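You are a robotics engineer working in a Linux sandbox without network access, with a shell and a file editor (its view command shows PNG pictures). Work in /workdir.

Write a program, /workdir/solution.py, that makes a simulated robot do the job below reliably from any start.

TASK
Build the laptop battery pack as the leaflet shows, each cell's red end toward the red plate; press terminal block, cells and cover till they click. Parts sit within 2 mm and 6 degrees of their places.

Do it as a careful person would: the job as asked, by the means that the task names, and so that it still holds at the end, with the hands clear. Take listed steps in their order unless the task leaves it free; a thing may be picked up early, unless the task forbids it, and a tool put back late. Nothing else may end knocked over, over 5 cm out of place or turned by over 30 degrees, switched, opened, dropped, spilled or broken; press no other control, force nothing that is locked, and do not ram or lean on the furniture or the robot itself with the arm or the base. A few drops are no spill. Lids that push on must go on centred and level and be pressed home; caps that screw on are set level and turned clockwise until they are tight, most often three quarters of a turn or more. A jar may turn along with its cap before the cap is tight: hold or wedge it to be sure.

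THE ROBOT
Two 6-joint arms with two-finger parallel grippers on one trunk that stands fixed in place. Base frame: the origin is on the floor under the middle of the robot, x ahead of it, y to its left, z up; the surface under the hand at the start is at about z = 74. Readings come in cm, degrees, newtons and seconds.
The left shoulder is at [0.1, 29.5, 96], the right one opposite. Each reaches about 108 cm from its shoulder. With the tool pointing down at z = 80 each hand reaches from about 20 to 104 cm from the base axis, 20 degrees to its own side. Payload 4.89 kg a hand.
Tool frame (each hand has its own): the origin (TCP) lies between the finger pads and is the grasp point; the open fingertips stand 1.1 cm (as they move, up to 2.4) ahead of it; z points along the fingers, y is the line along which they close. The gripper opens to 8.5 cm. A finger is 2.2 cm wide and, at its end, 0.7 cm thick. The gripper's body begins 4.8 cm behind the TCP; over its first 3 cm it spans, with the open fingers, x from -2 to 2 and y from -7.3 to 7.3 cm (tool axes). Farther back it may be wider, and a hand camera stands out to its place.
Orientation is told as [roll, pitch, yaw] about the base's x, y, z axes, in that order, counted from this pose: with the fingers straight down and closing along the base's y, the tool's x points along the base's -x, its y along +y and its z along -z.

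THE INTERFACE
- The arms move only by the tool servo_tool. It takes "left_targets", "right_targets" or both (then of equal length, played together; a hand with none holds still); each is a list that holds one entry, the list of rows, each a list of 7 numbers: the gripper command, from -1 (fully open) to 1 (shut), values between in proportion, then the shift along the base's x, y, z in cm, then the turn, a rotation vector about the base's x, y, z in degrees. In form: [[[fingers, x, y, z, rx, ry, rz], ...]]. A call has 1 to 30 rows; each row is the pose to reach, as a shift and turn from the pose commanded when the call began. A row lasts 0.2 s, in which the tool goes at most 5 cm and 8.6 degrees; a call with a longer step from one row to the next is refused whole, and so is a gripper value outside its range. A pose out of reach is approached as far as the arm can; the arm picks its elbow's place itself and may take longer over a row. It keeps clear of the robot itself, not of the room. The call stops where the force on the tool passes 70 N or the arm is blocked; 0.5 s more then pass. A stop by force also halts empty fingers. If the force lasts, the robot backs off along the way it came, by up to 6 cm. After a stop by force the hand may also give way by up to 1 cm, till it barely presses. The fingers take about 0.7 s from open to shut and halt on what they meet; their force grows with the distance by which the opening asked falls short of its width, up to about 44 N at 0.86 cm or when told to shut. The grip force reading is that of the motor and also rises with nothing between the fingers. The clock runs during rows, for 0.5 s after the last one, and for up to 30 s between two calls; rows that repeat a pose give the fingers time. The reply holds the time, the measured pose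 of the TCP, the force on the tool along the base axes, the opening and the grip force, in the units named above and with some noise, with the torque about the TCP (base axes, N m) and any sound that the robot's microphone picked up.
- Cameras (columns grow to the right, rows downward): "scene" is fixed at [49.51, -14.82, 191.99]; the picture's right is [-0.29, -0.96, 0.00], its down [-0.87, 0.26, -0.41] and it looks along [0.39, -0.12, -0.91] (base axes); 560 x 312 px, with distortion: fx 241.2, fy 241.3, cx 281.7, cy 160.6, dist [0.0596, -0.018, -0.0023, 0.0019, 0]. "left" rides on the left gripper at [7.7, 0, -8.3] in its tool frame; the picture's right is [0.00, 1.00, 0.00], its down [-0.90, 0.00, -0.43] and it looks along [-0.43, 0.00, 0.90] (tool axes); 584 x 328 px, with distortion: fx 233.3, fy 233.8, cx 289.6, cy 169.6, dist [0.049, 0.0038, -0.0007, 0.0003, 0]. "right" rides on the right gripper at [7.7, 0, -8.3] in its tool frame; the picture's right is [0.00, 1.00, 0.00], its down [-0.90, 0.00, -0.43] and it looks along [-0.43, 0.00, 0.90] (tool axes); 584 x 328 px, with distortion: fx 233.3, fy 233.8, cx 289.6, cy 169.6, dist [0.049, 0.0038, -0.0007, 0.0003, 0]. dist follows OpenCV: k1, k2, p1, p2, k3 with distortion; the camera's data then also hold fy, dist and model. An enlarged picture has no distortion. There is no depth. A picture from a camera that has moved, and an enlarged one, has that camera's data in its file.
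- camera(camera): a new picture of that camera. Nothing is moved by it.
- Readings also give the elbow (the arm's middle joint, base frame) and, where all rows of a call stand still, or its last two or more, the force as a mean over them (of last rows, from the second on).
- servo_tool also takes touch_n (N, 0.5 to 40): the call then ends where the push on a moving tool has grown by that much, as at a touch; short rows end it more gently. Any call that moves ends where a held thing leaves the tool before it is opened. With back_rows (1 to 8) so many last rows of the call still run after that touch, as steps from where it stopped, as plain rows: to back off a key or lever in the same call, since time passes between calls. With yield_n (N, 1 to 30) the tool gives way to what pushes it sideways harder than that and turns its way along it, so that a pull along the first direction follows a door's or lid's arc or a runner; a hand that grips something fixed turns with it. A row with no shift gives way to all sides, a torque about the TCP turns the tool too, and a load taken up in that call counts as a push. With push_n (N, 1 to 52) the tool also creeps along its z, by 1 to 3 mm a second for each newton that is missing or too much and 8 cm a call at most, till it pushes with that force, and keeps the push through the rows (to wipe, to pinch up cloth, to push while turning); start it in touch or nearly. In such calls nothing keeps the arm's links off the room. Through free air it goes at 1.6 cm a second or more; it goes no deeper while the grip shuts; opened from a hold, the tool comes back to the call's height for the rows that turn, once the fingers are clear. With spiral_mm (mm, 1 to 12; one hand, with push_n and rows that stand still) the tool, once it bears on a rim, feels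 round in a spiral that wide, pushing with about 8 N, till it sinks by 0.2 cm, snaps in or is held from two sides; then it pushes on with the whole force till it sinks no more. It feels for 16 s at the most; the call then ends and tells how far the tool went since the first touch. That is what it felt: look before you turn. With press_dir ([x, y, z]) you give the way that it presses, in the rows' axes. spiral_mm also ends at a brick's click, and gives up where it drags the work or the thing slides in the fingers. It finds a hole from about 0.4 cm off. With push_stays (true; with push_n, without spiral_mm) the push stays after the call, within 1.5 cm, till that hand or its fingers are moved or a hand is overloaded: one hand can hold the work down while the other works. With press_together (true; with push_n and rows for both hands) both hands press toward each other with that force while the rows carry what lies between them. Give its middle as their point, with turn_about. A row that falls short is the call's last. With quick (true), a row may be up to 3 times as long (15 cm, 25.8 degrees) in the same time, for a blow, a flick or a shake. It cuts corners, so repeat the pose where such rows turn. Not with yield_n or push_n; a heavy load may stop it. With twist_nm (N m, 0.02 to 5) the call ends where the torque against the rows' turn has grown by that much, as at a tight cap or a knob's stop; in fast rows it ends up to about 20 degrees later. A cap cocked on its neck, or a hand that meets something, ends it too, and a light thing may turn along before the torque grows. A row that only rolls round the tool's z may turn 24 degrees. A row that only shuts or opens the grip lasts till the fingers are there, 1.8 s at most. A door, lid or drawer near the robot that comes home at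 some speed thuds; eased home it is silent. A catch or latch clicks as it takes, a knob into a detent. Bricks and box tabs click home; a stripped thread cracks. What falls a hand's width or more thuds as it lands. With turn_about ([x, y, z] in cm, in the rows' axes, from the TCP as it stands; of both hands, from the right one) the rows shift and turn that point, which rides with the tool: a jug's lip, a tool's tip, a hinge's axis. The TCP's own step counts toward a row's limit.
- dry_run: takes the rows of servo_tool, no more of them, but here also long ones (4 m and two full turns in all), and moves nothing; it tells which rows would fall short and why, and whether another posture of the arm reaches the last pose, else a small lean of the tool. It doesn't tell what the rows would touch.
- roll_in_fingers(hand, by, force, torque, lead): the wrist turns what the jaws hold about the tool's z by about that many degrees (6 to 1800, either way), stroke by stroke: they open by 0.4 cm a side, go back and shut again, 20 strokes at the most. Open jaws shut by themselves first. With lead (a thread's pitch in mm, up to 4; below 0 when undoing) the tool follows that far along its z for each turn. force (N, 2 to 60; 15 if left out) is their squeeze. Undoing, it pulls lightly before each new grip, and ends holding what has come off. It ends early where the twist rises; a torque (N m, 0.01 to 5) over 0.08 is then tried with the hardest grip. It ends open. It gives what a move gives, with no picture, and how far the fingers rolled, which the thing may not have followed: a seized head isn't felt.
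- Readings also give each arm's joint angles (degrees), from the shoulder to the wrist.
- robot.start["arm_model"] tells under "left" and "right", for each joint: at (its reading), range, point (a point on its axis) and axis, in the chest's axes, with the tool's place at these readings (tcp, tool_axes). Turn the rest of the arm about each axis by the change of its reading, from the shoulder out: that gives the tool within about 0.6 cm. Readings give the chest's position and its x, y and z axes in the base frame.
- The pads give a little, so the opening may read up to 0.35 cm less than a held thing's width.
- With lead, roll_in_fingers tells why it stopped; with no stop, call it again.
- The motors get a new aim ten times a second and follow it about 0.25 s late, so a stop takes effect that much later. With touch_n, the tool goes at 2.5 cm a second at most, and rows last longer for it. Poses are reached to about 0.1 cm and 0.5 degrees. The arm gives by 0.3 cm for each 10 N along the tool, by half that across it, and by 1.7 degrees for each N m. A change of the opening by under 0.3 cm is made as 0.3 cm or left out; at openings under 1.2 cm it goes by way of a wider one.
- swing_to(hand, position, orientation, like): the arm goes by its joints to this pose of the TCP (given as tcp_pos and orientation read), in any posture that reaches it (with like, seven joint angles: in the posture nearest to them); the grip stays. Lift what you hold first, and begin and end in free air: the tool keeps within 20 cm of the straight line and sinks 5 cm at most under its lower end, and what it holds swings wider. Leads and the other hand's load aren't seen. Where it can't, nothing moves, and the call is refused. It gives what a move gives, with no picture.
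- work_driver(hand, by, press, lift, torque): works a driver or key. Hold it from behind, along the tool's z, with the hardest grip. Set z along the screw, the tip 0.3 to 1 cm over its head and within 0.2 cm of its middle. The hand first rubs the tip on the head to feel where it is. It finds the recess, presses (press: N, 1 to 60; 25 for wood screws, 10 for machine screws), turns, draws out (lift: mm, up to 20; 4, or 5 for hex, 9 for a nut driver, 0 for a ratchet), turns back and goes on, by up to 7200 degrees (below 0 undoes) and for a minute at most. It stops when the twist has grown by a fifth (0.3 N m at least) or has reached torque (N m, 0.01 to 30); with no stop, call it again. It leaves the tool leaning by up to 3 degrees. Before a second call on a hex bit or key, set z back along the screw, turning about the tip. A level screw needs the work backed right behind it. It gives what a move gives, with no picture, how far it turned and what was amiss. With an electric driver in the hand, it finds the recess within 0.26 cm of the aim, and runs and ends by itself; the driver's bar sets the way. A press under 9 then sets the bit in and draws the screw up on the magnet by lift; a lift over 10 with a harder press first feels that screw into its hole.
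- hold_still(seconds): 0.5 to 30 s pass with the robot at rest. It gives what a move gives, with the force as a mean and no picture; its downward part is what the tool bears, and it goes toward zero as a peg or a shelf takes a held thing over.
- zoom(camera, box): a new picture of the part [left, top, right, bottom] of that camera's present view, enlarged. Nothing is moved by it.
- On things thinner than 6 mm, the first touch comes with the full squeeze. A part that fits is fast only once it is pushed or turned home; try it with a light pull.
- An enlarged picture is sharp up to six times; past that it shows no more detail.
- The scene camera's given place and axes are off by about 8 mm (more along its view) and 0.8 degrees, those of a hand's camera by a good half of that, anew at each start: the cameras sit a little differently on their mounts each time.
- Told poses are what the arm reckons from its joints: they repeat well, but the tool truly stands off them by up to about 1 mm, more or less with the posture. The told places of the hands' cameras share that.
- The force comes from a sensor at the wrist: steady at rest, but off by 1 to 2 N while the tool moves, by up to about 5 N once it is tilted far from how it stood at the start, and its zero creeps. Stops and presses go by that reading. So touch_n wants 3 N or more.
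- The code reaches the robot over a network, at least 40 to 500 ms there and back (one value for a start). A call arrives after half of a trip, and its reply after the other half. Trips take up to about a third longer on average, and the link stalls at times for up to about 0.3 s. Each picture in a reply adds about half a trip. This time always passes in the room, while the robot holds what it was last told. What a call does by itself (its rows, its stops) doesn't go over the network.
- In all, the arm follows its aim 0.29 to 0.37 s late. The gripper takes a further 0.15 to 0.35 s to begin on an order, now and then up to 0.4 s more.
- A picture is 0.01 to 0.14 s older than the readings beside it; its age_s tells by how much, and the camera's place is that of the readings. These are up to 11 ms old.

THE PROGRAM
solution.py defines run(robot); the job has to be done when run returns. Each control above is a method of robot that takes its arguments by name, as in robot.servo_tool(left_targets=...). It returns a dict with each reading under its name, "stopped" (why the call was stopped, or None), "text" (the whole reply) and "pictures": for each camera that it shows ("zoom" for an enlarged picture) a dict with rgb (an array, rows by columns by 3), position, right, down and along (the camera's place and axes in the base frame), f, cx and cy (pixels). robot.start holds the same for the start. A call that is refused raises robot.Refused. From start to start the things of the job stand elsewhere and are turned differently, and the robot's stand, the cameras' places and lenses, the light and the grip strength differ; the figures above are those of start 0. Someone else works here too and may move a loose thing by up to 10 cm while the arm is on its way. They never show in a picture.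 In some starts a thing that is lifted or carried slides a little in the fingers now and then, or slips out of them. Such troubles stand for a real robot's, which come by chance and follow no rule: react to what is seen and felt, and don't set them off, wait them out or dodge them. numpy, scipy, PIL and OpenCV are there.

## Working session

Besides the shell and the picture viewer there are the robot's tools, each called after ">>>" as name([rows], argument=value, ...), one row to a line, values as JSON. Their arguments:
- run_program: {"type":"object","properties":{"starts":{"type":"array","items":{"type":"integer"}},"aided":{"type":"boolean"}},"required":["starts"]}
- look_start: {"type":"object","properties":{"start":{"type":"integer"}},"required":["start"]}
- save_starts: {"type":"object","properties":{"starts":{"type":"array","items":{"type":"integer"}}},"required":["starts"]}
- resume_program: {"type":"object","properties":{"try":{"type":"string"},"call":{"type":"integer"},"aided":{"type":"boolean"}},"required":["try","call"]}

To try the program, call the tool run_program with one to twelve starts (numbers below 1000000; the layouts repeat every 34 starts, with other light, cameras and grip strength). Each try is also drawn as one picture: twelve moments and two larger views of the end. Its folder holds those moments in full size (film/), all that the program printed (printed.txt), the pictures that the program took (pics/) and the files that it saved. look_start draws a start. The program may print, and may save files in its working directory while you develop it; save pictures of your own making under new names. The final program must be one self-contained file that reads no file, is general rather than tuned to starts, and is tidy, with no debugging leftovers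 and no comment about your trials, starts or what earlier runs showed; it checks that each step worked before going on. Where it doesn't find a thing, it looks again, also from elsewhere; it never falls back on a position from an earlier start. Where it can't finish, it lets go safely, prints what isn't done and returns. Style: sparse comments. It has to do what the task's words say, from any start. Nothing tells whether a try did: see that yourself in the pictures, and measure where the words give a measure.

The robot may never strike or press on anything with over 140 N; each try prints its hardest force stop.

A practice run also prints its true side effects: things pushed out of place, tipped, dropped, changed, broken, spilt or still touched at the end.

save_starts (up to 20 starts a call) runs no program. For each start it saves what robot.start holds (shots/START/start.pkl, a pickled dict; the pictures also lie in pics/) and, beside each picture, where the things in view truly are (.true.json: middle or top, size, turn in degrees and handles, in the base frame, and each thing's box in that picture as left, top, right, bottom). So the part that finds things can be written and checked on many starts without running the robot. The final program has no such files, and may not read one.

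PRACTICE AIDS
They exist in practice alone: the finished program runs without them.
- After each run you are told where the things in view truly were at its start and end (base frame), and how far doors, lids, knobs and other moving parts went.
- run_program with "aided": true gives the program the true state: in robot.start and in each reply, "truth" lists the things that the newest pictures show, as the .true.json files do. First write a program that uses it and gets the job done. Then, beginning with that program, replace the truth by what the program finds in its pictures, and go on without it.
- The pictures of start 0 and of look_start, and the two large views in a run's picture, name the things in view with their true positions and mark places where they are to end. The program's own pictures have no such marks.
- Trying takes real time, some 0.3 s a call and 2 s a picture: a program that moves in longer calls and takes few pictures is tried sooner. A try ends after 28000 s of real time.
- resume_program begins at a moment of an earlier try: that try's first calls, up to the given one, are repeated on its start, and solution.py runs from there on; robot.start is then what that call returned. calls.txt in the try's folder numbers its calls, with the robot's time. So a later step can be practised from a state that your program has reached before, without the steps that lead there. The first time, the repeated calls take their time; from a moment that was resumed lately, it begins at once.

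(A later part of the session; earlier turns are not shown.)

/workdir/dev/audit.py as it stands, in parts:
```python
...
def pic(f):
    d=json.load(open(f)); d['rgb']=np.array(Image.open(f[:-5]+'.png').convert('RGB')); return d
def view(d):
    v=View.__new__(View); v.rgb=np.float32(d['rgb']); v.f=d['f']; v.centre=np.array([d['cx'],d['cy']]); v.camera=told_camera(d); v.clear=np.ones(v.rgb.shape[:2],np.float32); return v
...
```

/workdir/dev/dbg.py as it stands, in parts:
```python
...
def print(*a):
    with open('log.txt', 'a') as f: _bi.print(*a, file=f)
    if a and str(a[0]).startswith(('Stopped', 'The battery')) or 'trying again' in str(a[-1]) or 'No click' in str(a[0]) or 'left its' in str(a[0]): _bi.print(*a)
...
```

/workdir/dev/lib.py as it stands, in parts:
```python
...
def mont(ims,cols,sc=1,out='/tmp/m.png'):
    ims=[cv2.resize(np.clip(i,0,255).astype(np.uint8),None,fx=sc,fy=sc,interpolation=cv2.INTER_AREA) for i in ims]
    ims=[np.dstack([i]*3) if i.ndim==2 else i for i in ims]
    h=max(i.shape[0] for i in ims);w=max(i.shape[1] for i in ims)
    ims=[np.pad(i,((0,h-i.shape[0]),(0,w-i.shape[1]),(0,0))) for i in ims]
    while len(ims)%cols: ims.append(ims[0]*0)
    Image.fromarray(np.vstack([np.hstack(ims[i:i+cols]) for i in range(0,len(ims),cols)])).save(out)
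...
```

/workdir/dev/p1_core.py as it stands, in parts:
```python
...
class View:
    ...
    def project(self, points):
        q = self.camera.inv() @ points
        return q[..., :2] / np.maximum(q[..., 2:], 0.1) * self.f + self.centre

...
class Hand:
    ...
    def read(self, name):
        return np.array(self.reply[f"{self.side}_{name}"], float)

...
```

>>> run_program(starts=[167,165,148,170,207,245,287,324,362,398,434,475])

```text
start 167: the program ran to its end; ended at 654 s after 372 calls; force stops 0; side effects: none; picture: runs/044_start167/film.png
truly, at the start (base frame, cm): blue minus plate middle [32.1, -8.3, 75.4], turned -91.0 degrees; yellow link plate middle [32.0, -14.7, 75.4], turned -91.0 degrees; yellow link plate middle [32.1, -5.1, 75.4], turned -91.0 degrees; red plus plate middle [32.0, -11.5, 75.4], turned -91.0 degrees; protection board middle [32.2, -1.9, 75.3], turned -1.0 degrees; white terminal block middle [52.3, -4.4, 74.7], turned -138.0 degrees; lithium cell middle [32.3, -21.6, 74.9], turned -179.0 degrees; lithium cell middle [24.9, -11.1, 74.9], turned -99.0 degrees; lithium cell middle [48.6, -49.1, 74.9], turned 123.0 degrees; lithium cell middle [40.6, -58.1, 74.9], turned -55.0 degrees; lithium cell middle [24.5, -37.0, 75.2], turned -20.0 degrees; lithium cell middle [31.1, -56.2, 74.9], turned -120.0 degrees; battery pack cover middle [51.3, -30.7, 74.6], turned 88.0 degrees; battery pack shell middle [42.5, -23.0, 75.2], turned -90.0 degrees; slotted parts stand middle [32.1, -8.3, 74.5], turned -91.0 degrees; wireless card middle [8.0, -73.0, 90.1], turned -83.0 degrees
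truly, at the end (base frame, cm): blue minus plate middle [42.2, -11.5, 75.5], turned -90.0 degrees; yellow link plate middle [42.1, -25.5, 75.5], turned -90.0 degrees; yellow link plate middle [42.2, -18.5, 75.5], turned -90.0 degrees; red plus plate middle [42.1, -32.4, 75.5], turned -90.0 degrees; protection board middle [44.7, -22.0, 75.5], turned -90.0 degrees; white terminal block middle [42.6, -34.7, 75.4], turned -90.0 degrees; lithium cell middle [41.0, -15.0, 75.6], turned -90.0 degrees; lithium cell middle [41.0, -29.0, 75.6], turned -90.0 degrees; battery pack cover middle [42.6, -23.0, 76.1], turned -90.0 degrees; battery pack shell middle [42.6, -23.0, 75.2], turned -90.0 degrees; cell cradle middle [30.5, -35.8, 74.5], turned -88.0 degrees; slotted parts stand middle [32.1, -8.3, 74.5], turned -91.0 degrees; battery leaflet middle [74.0, -29.1, 87.3], turned -88.0 degrees
The battery pack is built.

start 165: the program ran to its end; ended at 1052 s after 520 calls; force stops 0; side effects: none; picture: runs/044_start165/film.png
truly, at the start (base frame, cm): blue minus plate middle [38.6, -7.1, 75.4], turned -96.0 degrees; yellow link plate middle [37.9, -13.5, 75.4], turned -96.0 degrees; yellow link plate middle [38.9, -4.0, 75.4], turned -96.0 degrees; red plus plate middle [38.2, -10.3, 75.4], turned -96.0 degrees; protection board middle [39.2, -0.8, 75.3], turned -6.0 degrees; white terminal block middle [30.7, -8.3, 74.7], turned 157.0 degrees; lithium cell middle [37.5, -22.1, 74.9], turned 16.0 degrees; lithium cell middle [31.9, -32.2, 74.9], turned -105.0 degrees; lithium cell middle [51.6, -54.2, 74.9], turned -63.0 degrees; lithium cell middle [40.8, -57.6, 74.9], turned -175.0 degrees; lithium cell middle [51.7, -44.0, 74.9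], turned 130.0 degrees; lithium cell middle [46.3, -44.9, 74.9], turned 87.0 degrees; battery pack cover middle [60.5, -27.4, 74.6], turned 91.0 degrees; slotted parts stand middle [38.6, -7.1, 74.5], turned -96.0 degrees; battery pack shell middle [52.5, -23.0, 75.2], turned -90.0 degrees; cell cradle middle [40.0, -36.0, 74.5], turned -90.0 degrees
truly, at the end (base frame, cm): blue minus plate middle [52.2, -11.5, 75.5], turned -90.0 degrees; yellow link plate middle [52.2, -25.6, 75.5], turned -90.0 degrees; yellow link plate middle [52.2, -18.5, 75.5], turned -90.0 degrees; red plus plate middle [52.1, -32.6, 75.5], turned -89.0 degrees; protection board middle [54.7, -22.0, 75.5], turned 90.0 degrees; lithium cell middle [53.2, -22.0, 75.6], turned -90.0 degrees; lithium cell middle [51.0, -22.0, 75.6], turned -90.0 degrees; lithium cell middle [53.2, -29.0, 75.6], turned -90.0 degrees; battery pack cover middle [52.6, -23.0, 76.1], turned -90.0 degrees; battery pack shell middle [52.6, -23.0, 75.2], turned -90.0 degrees; battery leaflet middle [77.3, -32.3, 87.3], turned -87.0 degrees; cell cradle middle [40.0, -36.0, 74.5], turned -90.0 degrees; slotted parts stand middle [38.5, -7.4, 74.5], turned -96.0 degrees
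the protection board slipped out of the fingers - trying again
the protection board was not gripped - trying again
the cell slipped out of the fingers - trying again
The battery pack is built.

start 148: the program ran to its end; ended at 688 s after 405 calls; force stops 0; side effects: none; picture: runs/044_start148/film.png
truly, at the start (base frame, cm): blue minus plate middle [42.2, -7.0, 75.4], turned -96.0 degrees; yellow link plate middle [41.6, -13.3, 75.4], turned -96.0 degrees; yellow link plate middle [42.6, -3.8, 75.4], turned -96.0 degrees; red plus plate middle [41.9, -10.1, 75.4], turned -96.0 degrees; protection board middle [42.9, -0.6, 75.3], turned -6.0 degrees; white terminal block middle [53.8, -1.2, 74.7], turned 83.0 degrees; lithium cell middle [39.0, -19.6, 74.9], turned -27.0 degrees; lithium cell middle [63.0, -14.5, 74.9], turned 54.0 degrees; lithium cell middle [32.1, -33.2, 74.9], turned -77.0 degrees; lithium cell middle [52.9, -45.3, 74.9], turned -127.0 degrees; lithium cell middle [33.3, -10.9, 74.9], turned 56.0 degrees; lithium cell middle [50.6, -45.1, 74.9], turned 55.0 degrees; battery pack cover middle [64.3, -38.1, 74.6], turned -78.0 degrees; cell cradle middle [40.0, -36.0, 74.5], turned -90.0 degrees; slotted parts stand middle [42.2, -7.0, 74.5], turned -96.0 degrees; battery pack shell middle [52.5, -23.0, 75.2], turned -90.0 degrees
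truly, at the end (base frame, cm): blue minus plate middle [52.2, -11.5, 75.5], turned -90.0 degrees; yellow link plate middle [52.2, -25.4, 75.5], turned -90.0 degrees; yellow link plate middle [52.2, -18.5, 75.5], turned -90.0 degrees; red plus plate middle [52.1, -32.5, 75.5], turned -89.0 degrees; protection board middle [54.7, -21.9, 75.5], turned 90.0 degrees; white terminal block middle [52.6, -34.7, 75.4], turned -90.0 degrees; lithium cell middle [53.2, -29.0, 75.6], turned -90.0 degrees; lithium cell middle [51.0, -29.0, 75.6], turned -90.0 degrees; lithium cell middle [51.0, -22.0, 75.6], turned -90.0 degrees; lithium cell middle [51.0, -15.0, 75.6], turned -90.0 degrees; battery pack cover middle [52.6, -23.0, 76.1], turned -90.0 degrees; battery pack shell middle [52.6, -23.0, 75.2], turned -90.0 degrees; cell cradle middle [40.0, -36.0, 74.5], turned -90.0 degrees; slotted parts stand middle [42.2, -7.0, 74.5], turned -96.0 degrees; battery leaflet middle [83.0, -21.3, 87.3], turned -87.0 degrees
the link plate slipped out of the fingers - trying again
The battery pack is built.

start 170: the program ran to its end; ended at 730 s after 400 calls; force stops 0; side effects: none; picture: runs/044_start170/film.png
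truly, at the start (base frame, cm): blue minus plate middle [73.9, -8.3, 75.4], turned -87.0 degrees; yellow link plate middle [74.2, -14.7, 75.4], turned -87.0 degrees; yellow link plate middle [73.8, -5.1, 75.4], turned -87.0 degrees; red plus plate middle [74.1, -11.5, 75.4], turned -87.0 degrees; protection board middle [73.7, -1.9, 75.3], turned 3.0 degrees; white terminal block middle [76.5, 3.9, 74.7], turned -22.0 degrees; lithium cell middle [62.2, -39.7, 74.9], turned 87.0 degrees; lithium cell middle [70.8, -22.1, 74.9], turned 50.0 degrees; lithium cell middle [71.0, -36.4, 75.4], turned 6.0 degrees; lithium cell middle [92.5, -44.0, 74.9], turned -167.0 degrees; lithium cell middle [73.6, -58.1, 74.9], turned -32.0 degrees; lithium cell middle [76.7, -42.4, 75.3], turned -173.0 degrees; battery pack cover middle [92.0, -15.5, 74.6], turned -91.0 degrees; slotted parts stand middle [73.9, -8.3, 74.5], turned -87.0 degrees; cell cradle middle [71.2, -38.0, 74.5], turned -84.0 degrees; battery pack shell middle [82.5, -23.0, 75.2], turned -90.0 degrees
truly, at the end (base frame, cm): blue minus plate middle [82.2, -11.5, 75.5], turned -90.0 degrees; yellow link plate middle [82.2, -25.5, 75.5], turned -90.0 degrees; yellow link plate middle [82.2, -18.5, 75.5], turned -90.0 degrees; red plus plate middle [82.2, -32.5, 75.5], turned -90.0 degrees; protection board middle [84.8, -22.0, 75.5], turned -90.0 degrees; white terminal block middle [82.6, -34.8, 75.4], turned -90.0 degrees; lithium cell middle [83.2, -15.0, 75.6], turned -90.0 degrees; lithium cell middle [83.2, -22.0, 75.6], turned -90.0 degrees; lithium cell middle [83.2, -29.0, 75.6], turned -90.0 degrees; lithium cell middle [81.0, -29.0, 75.6], turned -90.0 degrees; lithium cell middle [81.0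, -22.0, 75.6], turned -90.0 degrees; battery pack cover middle [82.6, -23.0, 76.1], turned -90.0 degrees; battery pack shell middle [82.6, -23.0, 75.2], turned -90.0 degrees; slotted parts stand middle [73.9, -8.3, 74.5], turned -87.0 degrees; battery leaflet middle [111.2, -24.5, 87.3], turned -86.0 degrees; cell cradle middle [71.2, -38.0, 74.5], turned -84.0 degrees
the cell slipped out of the fingers - trying again
The battery pack is built.

start 207: the program ran to its end; ended at 678 s after 371 calls; force stops 0; side effects: none; picture: runs/044_start207/film.png
truly, at the start (base frame, cm): blue minus plate middle [73.8, -13.9, 75.4], turned -99.0 degrees; yellow link plate middle [72.8, -20.2, 75.4], turned -99.0 degrees; yellow link plate middle [74.3, -10.8, 75.4], turned -99.0 degrees; red plus plate middle [73.3, -17.1, 75.4], turned -99.0 degrees; protection board middle [74.8, -7.6, 75.3], turned -9.0 degrees; white terminal block middle [63.0, -32.4, 74.7], turned -69.0 degrees; lithium cell middle [86.1, -55.4, 74.9], turned -129.0 degrees; lithium cell middle [87.5, -46.2, 74.9], turned 94.0 degrees; lithium cell middle [81.7, -47.4, 74.9], turned -81.0 degrees; lithium cell middle [62.6, -47.4, 74.9], turned 92.0 degrees; lithium cell middle [74.2, -35.7, 75.4], turned -164.0 degrees; lithium cell middle [65.5, -26.6, 74.9], turned -27.0 degrees; battery pack cover middle [94.5, -41.3, 74.6], turned 90.0 degrees; wireless card middle [48.0, -78.0, 90.1], turned -83.0 degrees; cell cradle middle [70.0, -41.0, 74.5], turned -90.0 degrees; slotted parts stand middle [73.8, -13.9, 74.5], turned -99.0 degrees
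truly, at the end (base frame, cm): blue minus plate middle [82.2, -16.5, 75.5], turned -90.0 degrees; yellow link plate middle [82.1, -30.5, 75.5], turned -90.0 degrees; yellow link plate middle [82.1, -23.5, 75.5], turned -90.0 degrees; red plus plate middle [82.2, -37.4, 75.5], turned -90.0 degrees; protection board middle [84.7, -27.0, 75.5], turned 90.0 degrees; white terminal block middle [82.6, -39.7, 75.4], turned -91.0 degrees; lithium cell middle [81.0, -27.0, 75.6], turned -90.0 degrees; lithium cell middle [81.0, -34.0, 75.6], turned -90.0 degrees; lithium cell middle [81.0, -20.0, 75.6], turned -90.0 degrees; lithium cell middle [83.2, -20.0, 75.6], turned -90.0 degrees; lithium cell middle [83.2, -34.0, 75.6], turned -90.0 degrees; lithium cell middle [83.2, -27.0, 75.6], turned -90.0 degrees; battery pack cover middle [82.6, -28.0, 76.1], turned -90.0 degrees; battery pack shell middle [82.6, -28.0, 75.2], turned -90.0 degrees; slotted parts stand middle [73.8, -13.9, 74.5], turned -99.0 degrees; cell cradle middle [70.0, -41.0, 74.5], turned -90.0 degrees
The battery pack is built.

start 245: the program ran to its end; ended at 478 s after 276 calls; force stops 0; side effects: none; picture: runs/044_start245/film.png
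truly, at the start (base frame, cm): blue minus plate middle [69.9, -11.1, 75.4], turned -92.0 degrees; yellow link plate middle [69.6, -17.5, 75.4], turned -92.0 degrees; yellow link plate middle [70.0, -7.9, 75.4], turned -92.0 degrees; red plus plate middle [69.8, -14.3, 75.4], turned -92.0 degrees; protection board middle [70.1, -4.8, 75.3], turned -2.0 degrees; white terminal block middle [56.2, -34.5, 74.7], turned 117.0 degrees; lithium cell middle [63.1, -45.7, 75.4], turned 81.0 degrees; lithium cell middle [69.0, -38.8, 75.3], turned -4.0 degrees; lithium cell middle [59.6, -14.0, 74.9], turned 146.0 degrees; lithium cell middle [61.6, -22.3, 74.9], turned -175.0 degrees; lithium cell middle [84.4, -46.4, 74.9], turned 106.0 degrees; lithium cell middle [75.5, -47.3, 74.9], turned -145.0 degrees; battery pack cover middle [87.2, -18.5, 74.6], turned 92.0 degrees; laptop drive middle [27.0, -60.0, 90.3], turned -83.0 degrees; slotted parts stand middle [69.9, -11.1, 74.5], turned -92.0 degrees; cell cradle middle [64.5, -36.6, 74.5], turned -95.0 degrees
truly, at the end (base frame, cm): blue minus plate middle [77.1, -11.5, 75.5], turned -90.0 degrees; yellow link plate middle [77.1, -25.4, 75.5], turned -90.0 degrees; yellow link plate middle [77.1, -18.5, 75.5], turned -90.0 degrees; red plus plate middle [77.1, -32.4, 75.5], turned -90.0 degrees; protection board middle [79.7, -22.0, 75.5], turned 90.0 degrees; white terminal block middle [64.5, -33.2, 75.1], turned 54.0 degrees; lithium cell middle [63.1, -45.7, 75.4], turned 81.0 degrees; lithium cell middle [69.0, -38.8, 75.3], turned -4.0 degrees; lithium cell middle [59.6, -14.0, 74.9], turned 146.0 degrees; lithium cell middle [61.6, -22.3, 74.9], turned -175.0 degrees; lithium cell middle [84.4, -46.4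, 74.9], turned 106.0 degrees; lithium cell middle [75.5, -47.3, 74.9], turned -145.0 degrees; battery pack cover middle [87.2, -18.5, 74.6], turned 92.0 degrees; slotted parts stand middle [69.9, -11.1, 74.5], turned -92.0 degrees; battery pack shell middle [77.5, -23.0, 75.2], turned -90.0 degrees; cell cradle middle [64.5, -36.6, 74.5], turned -95.0 degrees
the terminal block slipped out of the fingers - trying again
Stopped: the terminal block was not found. Not fitted: terminal block, cell, cell, cell, cell, cell, cell, cover

start 287: the program ran to its end; ended at 595 s after 360 calls; force stops 0; side effects: none; picture: runs/044_start287/film.png
truly, at the start (base frame, cm): blue minus plate middle [57.5, -9.0, 75.4], turned -104.0 degrees; yellow link plate middle [56.0, -15.2, 75.4], turned -104.0 degrees; yellow link plate middle [58.3, -5.9, 75.4], turned -104.0 degrees; red plus plate middle [56.8, -12.1, 75.4], turned -104.0 degrees; protection board middle [59.1, -2.8, 75.3], turned -14.0 degrees; white terminal block middle [57.1, -22.4, 74.7], turned -102.0 degrees; lithium cell middle [75.7, -48.1, 74.9], turned 166.0 degrees; lithium cell middle [60.5, -55.7, 74.9], turned -177.0 degrees; lithium cell middle [78.4, -41.5, 74.9], turned -26.0 degrees; lithium cell middle [52.3, -33.9, 74.9], turned -131.0 degrees; lithium cell middle [65.9, -35.2, 74.9], turned -84.0 degrees; lithium cell middle [60.0, -44.6, 75.4], turned 0.0 degrees; battery pack cover middle [81.8, -14.6, 74.6], turned -80.0 degrees; cell cradle middle [60.0, -36.0, 74.5], turned -90.0 degrees; slotted parts stand middle [57.5, -9.0, 74.5], turned -104.0 degrees; laptop drive middle [22.0, -60.0, 90.3], turned -83.0 degrees
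truly, at the end (base frame, cm): blue minus plate middle [72.1, -11.5, 75.5], turned -91.0 degrees; yellow link plate middle [72.2, -18.5, 75.5], turned -90.0 degrees; yellow link plate middle [72.2, -25.5, 75.5], turned -90.0 degrees; red plus plate middle [72.1, -32.5, 75.5], turned -90.0 degrees; protection board middle [74.8, -22.0, 75.5], turned 90.0 degrees; white terminal block middle [72.6, -34.7, 75.4], turned -90.0 degrees; lithium cell middle [71.0, -22.0, 75.6], turned -90.0 degrees; lithium cell middle [71.0, -29.0, 75.6], turned -90.0 degrees; lithium cell middle [73.2, -15.0, 75.6], turned -90.0 degrees; lithium cell middle [71.0, -15.0, 75.6], turned -90.0 degrees; lithium cell middle [73.2, -22.0, 75.6], turned -90.0 degrees; battery pack cover middle [72.6, -23.0, 76.1], turned -90.0 degrees; battery pack shell middle [72.6, -23.0, 75.2], turned -90.0 degrees; cell cradle middle [60.0, -36.0, 74.5], turned -90.0 degrees; battery leaflet middle [102.3, -24.6, 87.3], turned -98.0 degrees; slotted parts stand middle [57.5, -8.9, 74.5], turned -104.0 degrees
The battery pack is built.

start 324: the program ran to its end; ended at 640 s after 355 calls; force stops 0; side effects: none; picture: runs/044_start324/film.png
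truly, at the start (base frame, cm): blue minus plate middle [53.0, -17.2, 75.4], turned -84.0 degrees; yellow link plate middle [53.7, -23.6, 75.4], turned -84.0 degrees; yellow link plate middle [52.7, -14.0, 75.4], turned -84.0 degrees; red plus plate middle [53.4, -20.4, 75.4], turned -84.0 degrees; protection board middle [52.4, -10.8, 75.3], turned 6.0 degrees; white terminal block middle [70.0, -13.8, 74.7], turned -1.0 degrees; lithium cell middle [44.3, -26.6, 74.9], turned 50.0 degrees; lithium cell middle [41.9, -41.0, 74.9], turned -72.0 degrees; lithium cell middle [69.7, -55.6, 74.9], turned -148.0 degrees; lithium cell middle [53.1, -47.0, 75.4], turned -176.0 degrees; lithium cell middle [61.4, -52.5, 74.9], turned 176.0 degrees; lithium cell middle [53.6, -31.8, 74.9], turned 132.0 degrees; battery pack cover middle [75.4, -31.0, 74.6], turned 77.0 degrees; cell cradle middle [49.4, -45.4, 74.5], turned -90.0 degrees; slotted parts stand middle [53.0, -17.2, 74.5], turned -84.0 degrees; laptop drive middle [12.0, -70.0, 90.3], turned -83.0 degrees
truly, at the end (base frame, cm): blue minus plate middle [62.2, -21.5, 75.5], turned -90.0 degrees; yellow link plate middle [62.2, -35.6, 75.5], turned -90.0 degrees; yellow link plate middle [62.2, -28.6, 75.5], turned -89.0 degrees; red plus plate middle [62.2, -42.6, 75.5], turned -89.0 degrees; protection board middle [64.7, -32.0, 75.5], turned -90.0 degrees; white terminal block middle [62.6, -44.8, 75.4], turned -90.0 degrees; lithium cell middle [63.2, -32.0, 75.6], turned -91.0 degrees; lithium cell middle [63.2, -25.0, 75.6], turned -90.0 degrees; lithium cell middle [61.0, -39.0, 75.6], turned -90.0 degrees; lithium cell middle [63.2, -39.0, 75.6], turned -90.0 degrees; lithium cell middle [61.0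, -32.0, 75.6], turned -90.0 degrees; lithium cell middle [61.0, -25.0, 75.6], turned -90.0 degrees; battery pack cover middle [62.6, -33.0, 76.1], turned -90.0 degrees; battery pack shell middle [62.6, -33.0, 75.2], turned -90.0 degrees; cell cradle middle [49.4, -45.4, 74.5], turned -90.0 degrees; slotted parts stand middle [53.0, -17.2, 74.5], turned -84.0 degrees
The battery pack is built.

start 362: the program ran to its end; ended at 638 s after 360 calls; force stops 0; side effects: none; picture: runs/044_start362/film.png
truly, at the start (base frame, cm): blue minus plate middle [63.7, -11.7, 75.4], turned -86.0 degrees; yellow link plate middle [64.1, -18.1, 75.4], turned -86.0 degrees; yellow link plate middle [63.4, -8.5, 75.4], turned -86.0 degrees; red plus plate middle [63.9, -14.9, 75.4], turned -86.0 degrees; protection board middle [63.2, -5.4, 75.3], turned 4.0 degrees; white terminal block middle [54.6, -14.9, 74.7], turned 106.0 degrees; lithium cell middle [72.9, -57.4, 74.9], turned -21.0 degrees; lithium cell middle [64.2, -24.4, 74.9], turned -43.0 degrees; lithium cell middle [51.0, -53.3, 74.9], turned 149.0 degrees; lithium cell middle [82.4, -42.4, 74.9], turned 89.0 degrees; lithium cell middle [52.2, -35.8, 74.9], turned -103.0 degrees; lithium cell middle [55.8, -26.9, 74.9], turned -4.0 degrees; battery pack cover middle [81.2, -18.1, 74.6], turned -95.0 degrees; slotted parts stand middle [63.7, -11.7, 74.5], turned -86.0 degrees; laptop drive middle [22.0, -65.0, 90.3], turned -83.0 degrees; wireless card middle [38.0, -78.0, 90.1], turned -83.0 degrees
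truly, at the end (base frame, cm): blue minus plate middle [72.2, -16.5, 75.5], turned -90.0 degrees; yellow link plate middle [72.1, -30.6, 75.5], turned -89.0 degrees; yellow link plate middle [72.1, -23.6, 75.5], turned -89.0 degrees; red plus plate middle [72.1, -37.6, 75.5], turned -90.0 degrees; protection board middle [74.8, -27.1, 75.5], turned -90.0 degrees; white terminal block middle [72.6, -39.8, 75.4], turned -90.0 degrees; lithium cell middle [73.2, -34.0, 75.6], turned -90.0 degrees; lithium cell middle [71.0, -27.0, 75.6], turned -90.0 degrees; lithium cell middle [73.2, -20.0, 75.6], turned -90.0 degrees; lithium cell middle [73.2, -27.0, 75.6], turned -90.0 degrees; battery pack cover middle [72.6, -28.0, 76.1], turned -90.0 degrees; battery pack shell middle [72.6, -28.0, 75.2], turned -90.0 degrees; cell cradle middle [60.0, -41.0, 74.5], turned -90.0 degrees; slotted parts stand middle [63.7, -11.7, 74.5], turned -86.0 degrees; battery leaflet middle [101.8, -33.0, 87.3], turned -84.0 degrees
The battery pack is built.

start 398: the program ran to its end; ended at 707 s after 385 calls; force stops 0; side effects: none; picture: runs/044_start398/film.png
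truly, at the start (base frame, cm): blue minus plate middle [65.9, -11.4, 75.4], turned -95.0 degrees; yellow link plate middle [65.3, -17.8, 75.4], turned -95.0 degrees; yellow link plate middle [66.2, -8.2, 75.4], turned -95.0 degrees; red plus plate middle [65.6, -14.6, 75.4], turned -95.0 degrees; protection board middle [66.5, -5.0, 75.3], turned -5.0 degrees; white terminal block middle [56.4, -40.8, 74.7], turned 51.0 degrees; lithium cell middle [68.1, -25.5, 74.9], turned -28.0 degrees; lithium cell middle [57.4, -16.7, 74.9], turned -117.0 degrees; lithium cell middle [58.1, -48.5, 74.9], turned 91.0 degrees; lithium cell middle [64.6, -46.5, 75.4], turned -4.0 degrees; lithium cell middle [77.8, -55.2, 74.9], turned -176.0 degrees; lithium cell middle [75.8, -49.8, 74.9], turned -40.0 degrees; battery pack cover middle [86.2, -35.4, 74.6], turned -89.0 degrees; slotted parts stand middle [65.9, -11.4, 74.5], turned -95.0 degrees; cell cradle middle [65.2, -41.5, 74.5], turned -93.0 degrees; wireless card middle [43.0, -78.0, 90.1], turned -83.0 degrees
truly, at the end (base frame, cm): blue minus plate middle [77.1, -16.4, 75.5], turned -91.0 degrees; yellow link plate middle [77.2, -30.4, 75.5], turned -91.0 degrees; yellow link plate middle [77.1, -23.5, 75.5], turned -90.0 degrees; red plus plate middle [77.1, -37.5, 75.5], turned -90.0 degrees; protection board middle [79.7, -27.0, 75.5], turned -90.0 degrees; lithium cell middle [76.0, -20.0, 75.6], turned -90.0 degrees; lithium cell middle [78.2, -20.0, 75.6], turned -90.0 degrees; battery pack cover middle [77.6, -28.0, 76.1], turned -90.0 degrees; battery pack shell middle [77.6, -28.0, 75.2], turned -90.0 degrees; battery leaflet middle [104.4, -35.1, 87.3], turned -98.0 degrees; cell cradle middle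 [65.2, -41.5, 74.5], turned -93.0 degrees; slotted parts stand middle [65.9, -11.4, 74.5], turned -95.0 degrees
the link plate slipped out of the fingers - trying again
The battery pack is built.

start 434: the program ran to its end; ended at 815 s after 435 calls; force stops 0; side effects: none; picture: runs/044_start434/film.png
truly, at the start (base frame, cm): blue minus plate middle [53.7, -12.0, 75.4], turned -90.0 degrees; yellow link plate middle [53.6, -18.4, 75.4], turned -90.0 degrees; yellow link plate middle [53.7, -8.8, 75.4], turned -90.0 degrees; red plus plate middle [53.6, -15.2, 75.4], turned -90.0 degrees; protection board middle [53.7, -5.6, 75.3], turned 0.0 degrees; white terminal block middle [48.6, -26.2, 74.7], turned 23.0 degrees; lithium cell middle [49.5, -57.8, 74.9], turned -81.0 degrees; lithium cell middle [61.3, -14.6, 74.9], turned 76.0 degrees; lithium cell middle [78.6, -40.5, 74.9], turned -134.0 degrees; lithium cell middle [55.3, -25.2, 74.9], turned -171.0 degrees; lithium cell middle [46.6, -44.5, 74.9], turned 117.0 degrees; lithium cell middle [65.3, -54.3, 74.9], turned -166.0 degrees; battery pack cover middle [77.3, -16.8, 74.6], turned 97.0 degrees; slotted parts stand middle [53.7, -12.0, 74.5], turned -90.0 degrees; cell cradle middle [55.0, -41.0, 74.5], turned -90.0 degrees; laptop drive middle [17.0, -65.0, 90.3], turned -83.0 degrees
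truly, at the end (base frame, cm): blue minus plate middle [67.2, -16.5, 75.5], turned -90.0 degrees; yellow link plate middle [67.1, -30.5, 75.5], turned -90.0 degrees; yellow link plate middle [67.1, -23.4, 75.5], turned -90.0 degrees; red plus plate middle [67.2, -37.5, 75.5], turned -89.0 degrees; protection board middle [69.8, -26.9, 75.5], turned 90.0 degrees; white terminal block middle [67.6, -39.7, 75.4], turned -90.0 degrees; lithium cell middle [66.0, -19.9, 75.6], turned -90.0 degrees; lithium cell middle [66.0, -33.9, 75.6], turned -90.0 degrees; lithium cell middle [68.2, -26.9, 75.6], turned -90.0 degrees; battery pack cover middle [67.6, -27.9, 76.1], turned -90.0 degrees; battery pack shell middle [67.6, -27.9, 75.2], turned -90.0 degrees; cell cradle middle [55.0, -41.0, 74.5], turned -90.0 degrees; battery leaflet middle [96.6, -24.9, 87.3], turned -92.0 degrees; slotted parts stand middle [53.7, -12.0, 74.5], turned -90.0 degrees
the link plate slipped out of the fingers - trying again
the cell slipped out of the fingers - trying again
the cover slipped out of the fingers - trying again
The battery pack is built.

start 475: the program ran to its end; ended at 712 s after 352 calls; force stops 0; side effects: none; picture: runs/044_start475/film.png
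truly, at the start (base frame, cm): blue minus plate middle [62.4, -23.2, 75.4], turned -87.0 degrees; yellow link plate middle [62.8, -29.6, 75.4], turned -87.0 degrees; yellow link plate middle [62.3, -20.0, 75.4], turned -87.0 degrees; red plus plate middle [62.6, -26.4, 75.4], turned -87.0 degrees; protection board middle [62.1, -16.8, 75.3], turned 3.0 degrees; white terminal block middle [57.6, -38.6, 74.7], turned 21.0 degrees; lithium cell middle [56.9, -46.7, 74.9], turned -93.0 degrees; lithium cell middle [71.8, -43.7, 74.9], turned 66.0 degrees; lithium cell middle [68.0, -32.1, 74.9], turned 177.0 degrees; lithium cell middle [85.1, -52.2, 74.9], turned 25.0 degrees; lithium cell middle [75.7, -61.4, 74.9], turned -148.0 degrees; lithium cell middle [71.4, -69.1, 74.9], turned 29.0 degrees; battery pack cover middle [90.8, -32.4, 74.6], turned -85.0 degrees; laptop drive middle [27.0, -70.0, 90.3], turned -83.0 degrees; wireless card middle [43.0, -83.0, 90.1], turned -83.0 degrees; wireless card middle [38.0, -83.0, 90.1], turned -90.0 degrees
truly, at the end (base frame, cm): blue minus plate middle [77.2, -21.5, 75.5], turned -92.0 degrees; yellow link plate middle [77.2, -35.6, 75.5], turned -90.0 degrees; yellow link plate middle [77.2, -28.6, 75.5], turned -89.0 degrees; red plus plate middle [77.2, -42.6, 75.5], turned -89.0 degrees; protection board middle [79.7, -32.0, 75.5], turned -90.0 degrees; white terminal block middle [77.6, -44.8, 75.4], turned -90.0 degrees; lithium cell middle [78.2, -25.1, 75.6], turned -90.0 degrees; lithium cell middle [76.0, -25.1, 75.6], turned -90.0 degrees; lithium cell middle [78.2, -32.1, 75.6], turned -90.0 degrees; lithium cell middle [76.0, -39.1, 75.6], turned -90.0 degrees; battery pack cover middle [77.6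, -33.1, 76.1], turned -90.0 degrees; battery pack shell middle [77.6, -33.1, 75.2], turned -90.0 degrees; slotted parts stand middle [62.4, -23.2, 74.5], turned -87.0 degrees; cell cradle middle [65.0, -46.0, 74.5], turned -90.0 degrees; battery leaflet middle [108.2, -35.8, 87.3], turned -86.0 degrees
The battery pack is built.
```

```bash
cd /workdir && cp solution.py dev/final_v2.py && cat dev/audit.py && ls runs/044_start245/pics | wc -l && ls runs/044_start245/pics | grep png | tail -70 | tr '\n' ' '; echo; grep -n "" runs/044_start245/calls.txt | sed -n 120,200p | cut -c1-150
```

```text
import sys,json
exec(open('/workdir/dev/lib.py').read())
def pic(f):
    d=json.load(open(f)); d['rgb']=np.array(Image.open(f[:-5]+'.png').convert('RGB')); return d
def view(d):
    v=View.__new__(View); v.rgb=np.float32(d['rgb']); v.f=d['f']; v.centre=np.array([d['cx'],d['cy']]); v.camera=told_camera(d); v.clear=np.ones(v.rgb.shape[:2],np.float32); return v
def flat(v,fr,hx,hy,sc):
    rgb,seen=v.flat(fr,hx,hy,sc); rgb[~seen]=0; return rgb[::-1]
def sheet(run,places):
    rows=[]
    for s,(x,y) in places.items():
        V=[view(pic(f)) for f in sorted(glob.glob(f'/workdir/runs/{run}_start{s}/pics/*_zoom.json'))]
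        sh=at(x,y,75.9,-90)
        def teal(v):
            r=flat(v,sh,11,2.5,6); return likeness(r,'teal').mean()
        k=max(range(len(V)-14,len(V)),key=lambda i:teal(V[i]) if V[i].camera.p[2]>93 else 0)
        blk=at(x,y-11.75,76.1,-90)
        def white(v):
            if not 1<np.linalg.norm((v.camera.p-blk.p)[:2])<10 or not 90<v.camera.p[2]<94: return -1
            r=flat(v,blk,.6,1.2,10); return (likeness(r,'white')>.3).mean()-teal(v)
        b=max(range(10,k),key=lambda i:white(V[i]))
        row=np.hstack([flat(V[k],sh,14,3.8,16),flat(V[b],blk,3.8,3.8,16),flat(V[-1],sh.raised(.8),14,3.8,16)])
        row=np.ascontiguousarray(np.clip(row,0,255).astype(np.uint8)); cv2.putText(row,str(s),(2,16),0,.6,(255,255,0),2); rows.append(row)
    mont(rows,1)
if __name__=='__main__':
    sheet(sys.argv[1],eval(sys.argv[2]))
224
154_zoom.png 158_zoom.png 167_zoom.png 169_zoom.png 171_zoom.png 173_zoom.png 176_zoom.png 178_zoom.png 180_zoom.png 182_zoom.png 186_zoom.png 188_zoom.png 190_zoom.png 192_zoom.png 195_zoom.png 197_zoom.png 199_zoom.png 201_zoom.png 203_zoom.png 205_zoom.png 208_zoom.png 210_zoom.png 212_zoom.png 214_zoom.png 216_zoom.png 218_zoom.png 220_zoom.png 222_zoom.png 225_zoom.png 227_zoom.png 229_zoom.png 231_zoom.png 233_zoom.png 235_zoom.png 237_zoom.png 240_zoom.png 242_zoom.png 244_zoom.png 246_zoom.png 248_zoom.png 251_zoom.png 253_zoom.png 255_zoom.png 257_zoom.png 259_zoom.png 261_zoom.png 264_zoom.png 266_zoom.png 268_zoom.png 270_zoom.png 272_zoom.png 274_zoom.png 276_zoom.png 278_zoom.png 280_zoom.png 282_zoom.png 284_zoom.png 286_zoom.png 289_zoom.png 291_zoom.png 293_zoom.png 295_zoom.png 297_zoom.png 299_zoom.png 303_zoom.png 305_zoom.png 307_zoom.png 309_zoom.png 311_zoom.png 313_zoom.png 
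120:120 217.4 s servo_tool
121:121 219.1 s servo_tool
122:122 220.7 s servo_tool
123:123 222.2 s servo_tool
124:124 222.3 s zoom
125:125 227.0 s servo_tool
126:126 230.9 s servo_tool
127:127 231.0 s zoom
128:128 237.2 s servo_tool
129:129 241.6 s servo_tool
130:130 241.7 s zoom
131:131 243.6 s servo_tool
132:132 245.9 s servo_tool
133:133 247.7 s servo_tool
134:134 249.3 s servo_tool
135:135 251.3 s servo_tool
136:136 252.9 s servo_tool
137:137 257.1 s servo_tool
138:138 257.2 s zoom
139:139 259.2 s servo_tool
140:140 259.3 s zoom
141:141 262.3 s servo_tool
142:142 262.4 s zoom
143:143 264.2 s servo_tool
144:144 264.3 s zoom
145:145 271.1 s servo_tool
146:146 271.2 s zoom
147:147 274.0 s servo_tool
148:148 274.1 s zoom
149:149 279.9 s servo_tool
150:150 279.9 s zoom
151:151 281.9 s servo_tool
152:152 282.0 s zoom
153:153 288.3 s servo_tool
154:154 289.5 s servo_tool
155:155 289.6 s zoom
156:156 291.6 s servo_tool
157:157 291.7 s zoom
158:158 294.8 s servo_tool
159:159 294.9 s zoom
160:160 296.7 s servo_tool
161:161 296.8 s zoom
162:162 303.9 s servo_tool
163:163 303.9 s zoom
164:164 306.6 s servo_tool
165:165 306.6 s zoom
166:166 310.3 s servo_tool
167:167 310.4 s zoom
168:168 312.9 s servo_tool
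169:169 312.9 s zoom
170:170 316.1 s servo_tool
171:171 316.2 s zoom
172:172 318.9 s servo_tool
173:173 319.0 s zoom
174:174 324.0 s servo_tool
175:175 324.1 s zoom
176:176 326.0 s servo_tool
177:177 326.1 s zoom
178:178 330.6 s servo_tool
179:179 330.7 s zoom
180:180 332.3 s servo_tool
181:181 332.4 s zoom
182:182 334.0 s servo_tool
183:183 334.1 s zoom
184:184 336.1 s servo_tool
185:185 336.2 s zoom
186:186 337.8 s servo_tool
187:187 337.9 s zoom
188:188 339.5 s servo_tool
189:189 339.6 s zoom
190:190 341.6 s servo_tool
191:191 341.7 s zoom
192:192 343.3 s servo_tool
193:193 343.4 s zoom
194:194 345.0 s servo_tool
195:195 345.1 s zoom
196:196 347.1 s servo_tool
197:197 347.2 s zoom
198:198 348.8 s servo_tool
199:199 348.9 s zoom
200:200 350.5 s servo_tool
```

View /workdir/runs/044_start245/film.png

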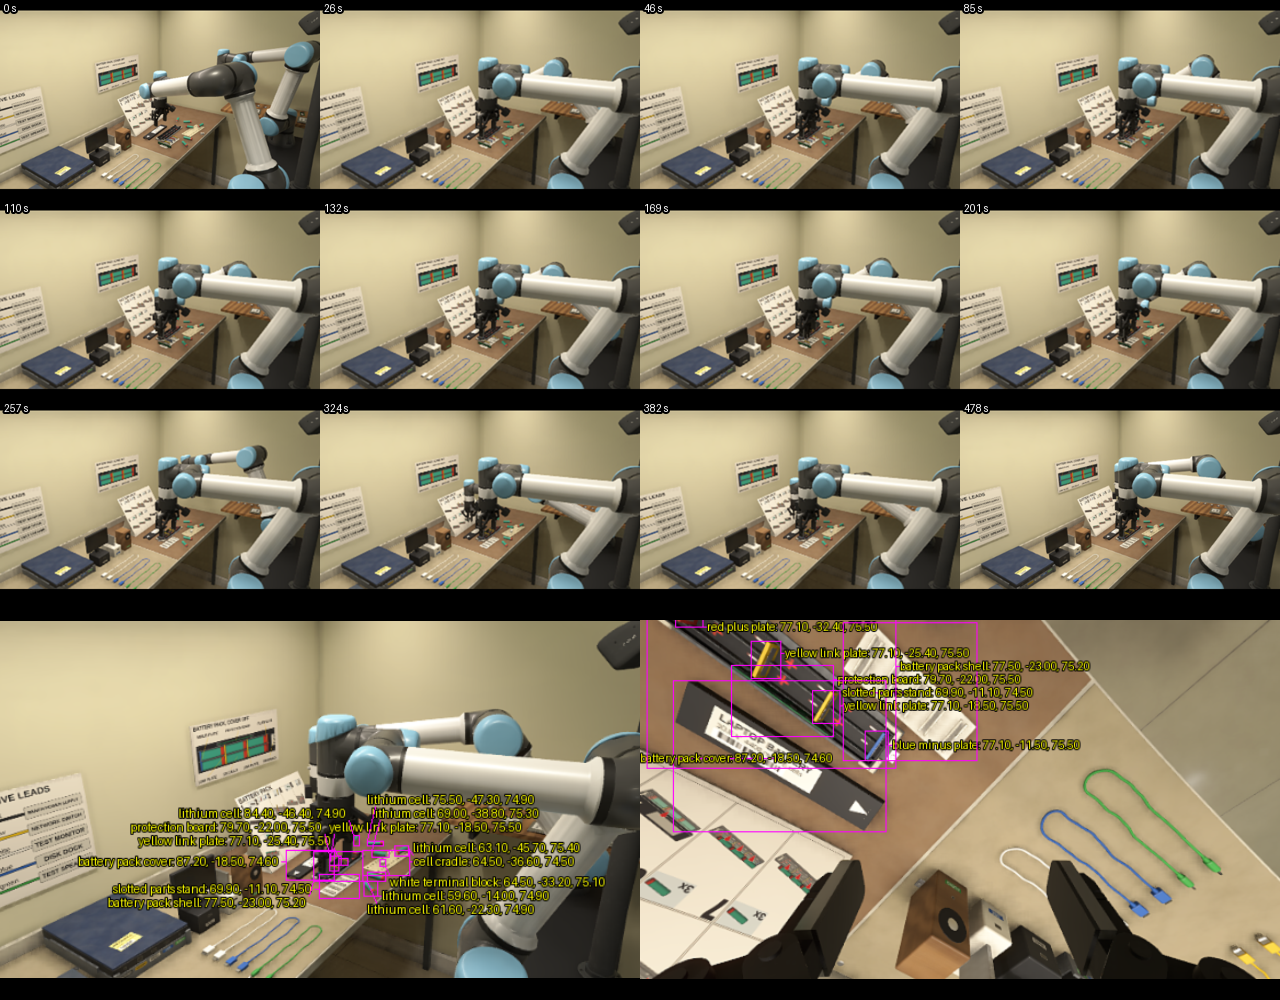

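```bash
cd /workdir && cat dev/lib.py && cat > /tmp/v245.py <<'E'
import sys
exec(open('/workdir/dev/audit.py').read().split("if __name__")[0])
fs=sorted(glob.glob('/workdir/runs/044_start245/pics/*_zoom.json'))
tiles=[]
P=np.array([64.5,-33.2,75.1])
for f in fs:
    n=int(f.split('/')[-1][:3])
    if n<140: continue
    d=pic(f); v=view(d); uv=v.project(P); h,w=d['rgb'].shape[:2]
    if 0<uv[0]<w and 0<uv[1]<h:
        s=v.f/np.linalg.norm(P-v.camera.p); r=int(5*s)
        im=cv2.getRectSubPix(d['rgb'],(2*r,2*r),tuple(map(float,uv))); im=cv2.resize(im,(220,220),interpolation=cv2.INTER_CUBIC)
        cv2.putText(im,f'{n} {s:.0f}',(2,16),0,.6,(255,0,0),2); tiles.append(im)
print(len(tiles)); mont(tiles[:30],6)
E
python3 /tmp/v245.py
```

```text
import sys,glob,pickle,os
import numpy as np,cv2
from PIL import Image
for f in ('p1_core','p2_see','p3_work'):
    if os.path.exists(f'/workdir/dev/{f}.py'): exec(open(f'/workdir/dev/{f}.py').read())
np.set_printoptions(precision=2, suppress=True, linewidth=160)
Pose.__repr__ = lambda s: "(%.2f %.2f %.2f | %.1f %.1f %.1f)" % (*s.p, *Rotation.from_matrix(s.R).as_euler('xyz',degrees=True))
CAST={k:np.array(v)/(1.01,1,1.02) for k,v in {'008_start12':(1.06,1,.96),'008_start0':(.98,1,1.02),'008_start3':(1.05,1,.92),'008_start16':(1.09,1,.95),'006_start5':(1.04,1,.94)}.items()}
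def load(run,k):
    d=pickle.load(open(glob.glob(f'/workdir/runs/{run}/v{k:03d}_*.pkl')[0],'rb'))
    v=View(d['pic'],Pose(*d['corr']),d.get('cast',CAST.get(run,np.ones(3))),Pose(*d['grip']),d['width'],Pose(*d['extra']['shell']) if 'shell' in d['extra'] else None); v.d=d
    return v
def mont(ims,cols,sc=1,out='/tmp/m.png'):
    ims=[cv2.resize(np.clip(i,0,255).astype(np.uint8),None,fx=sc,fy=sc,interpolation=cv2.INTER_AREA) for i in ims]
    ims=[np.dstack([i]*3) if i.ndim==2 else i for i in ims]
    h=max(i.shape[0] for i in ims);w=max(i.shape[1] for i in ims)
    ims=[np.pad(i,((0,h-i.shape[0]),(0,w-i.shape[1]),(0,0))) for i in ims]
    while len(ims)%cols: ims.append(ims[0]*0)
    Image.fromarray(np.vstack([np.hstack(ims[i:i+cols]) for i in range(0,len(ims),cols)])).save(out)
def draw(v,part,pose,reach=0.12,im=None):
    im=np.ascontiguousarray(np.clip(v.rgb,0,255).astype(np.uint8)) if im is None else im
    pts,n,c=find_edges(v,part,pose,reach)
    miss=np.abs(((pose@pts-v.camera.p)*n).sum(1))
    for p,ci,m in zip(v.project(pose@pts),c,miss):
        cv2.circle(im,(int(p[0]*8),int(p[1]*8)),10,(255,0,255) if ci==0 else (0,0,255) if m>.06 else (255,255,255) if ci<1 else (0,255,255),-1,cv2.LINE_AA,3)
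    return im
NAMES={'red plus plate':(RED,90),'blue minus plate':(BLUE,90),'yellow link plate':(LINK,90),'protection board':(BOARD,0),'white terminal block':(BLOCK,90),'lithium cell':(CELL,0),'battery pack cover':(COVER,0)}
def truths(T,name):
    return [at(*t['centre'],t['yaw']+NAMES[name][1]) for t in T if t['name']==name]
10
```

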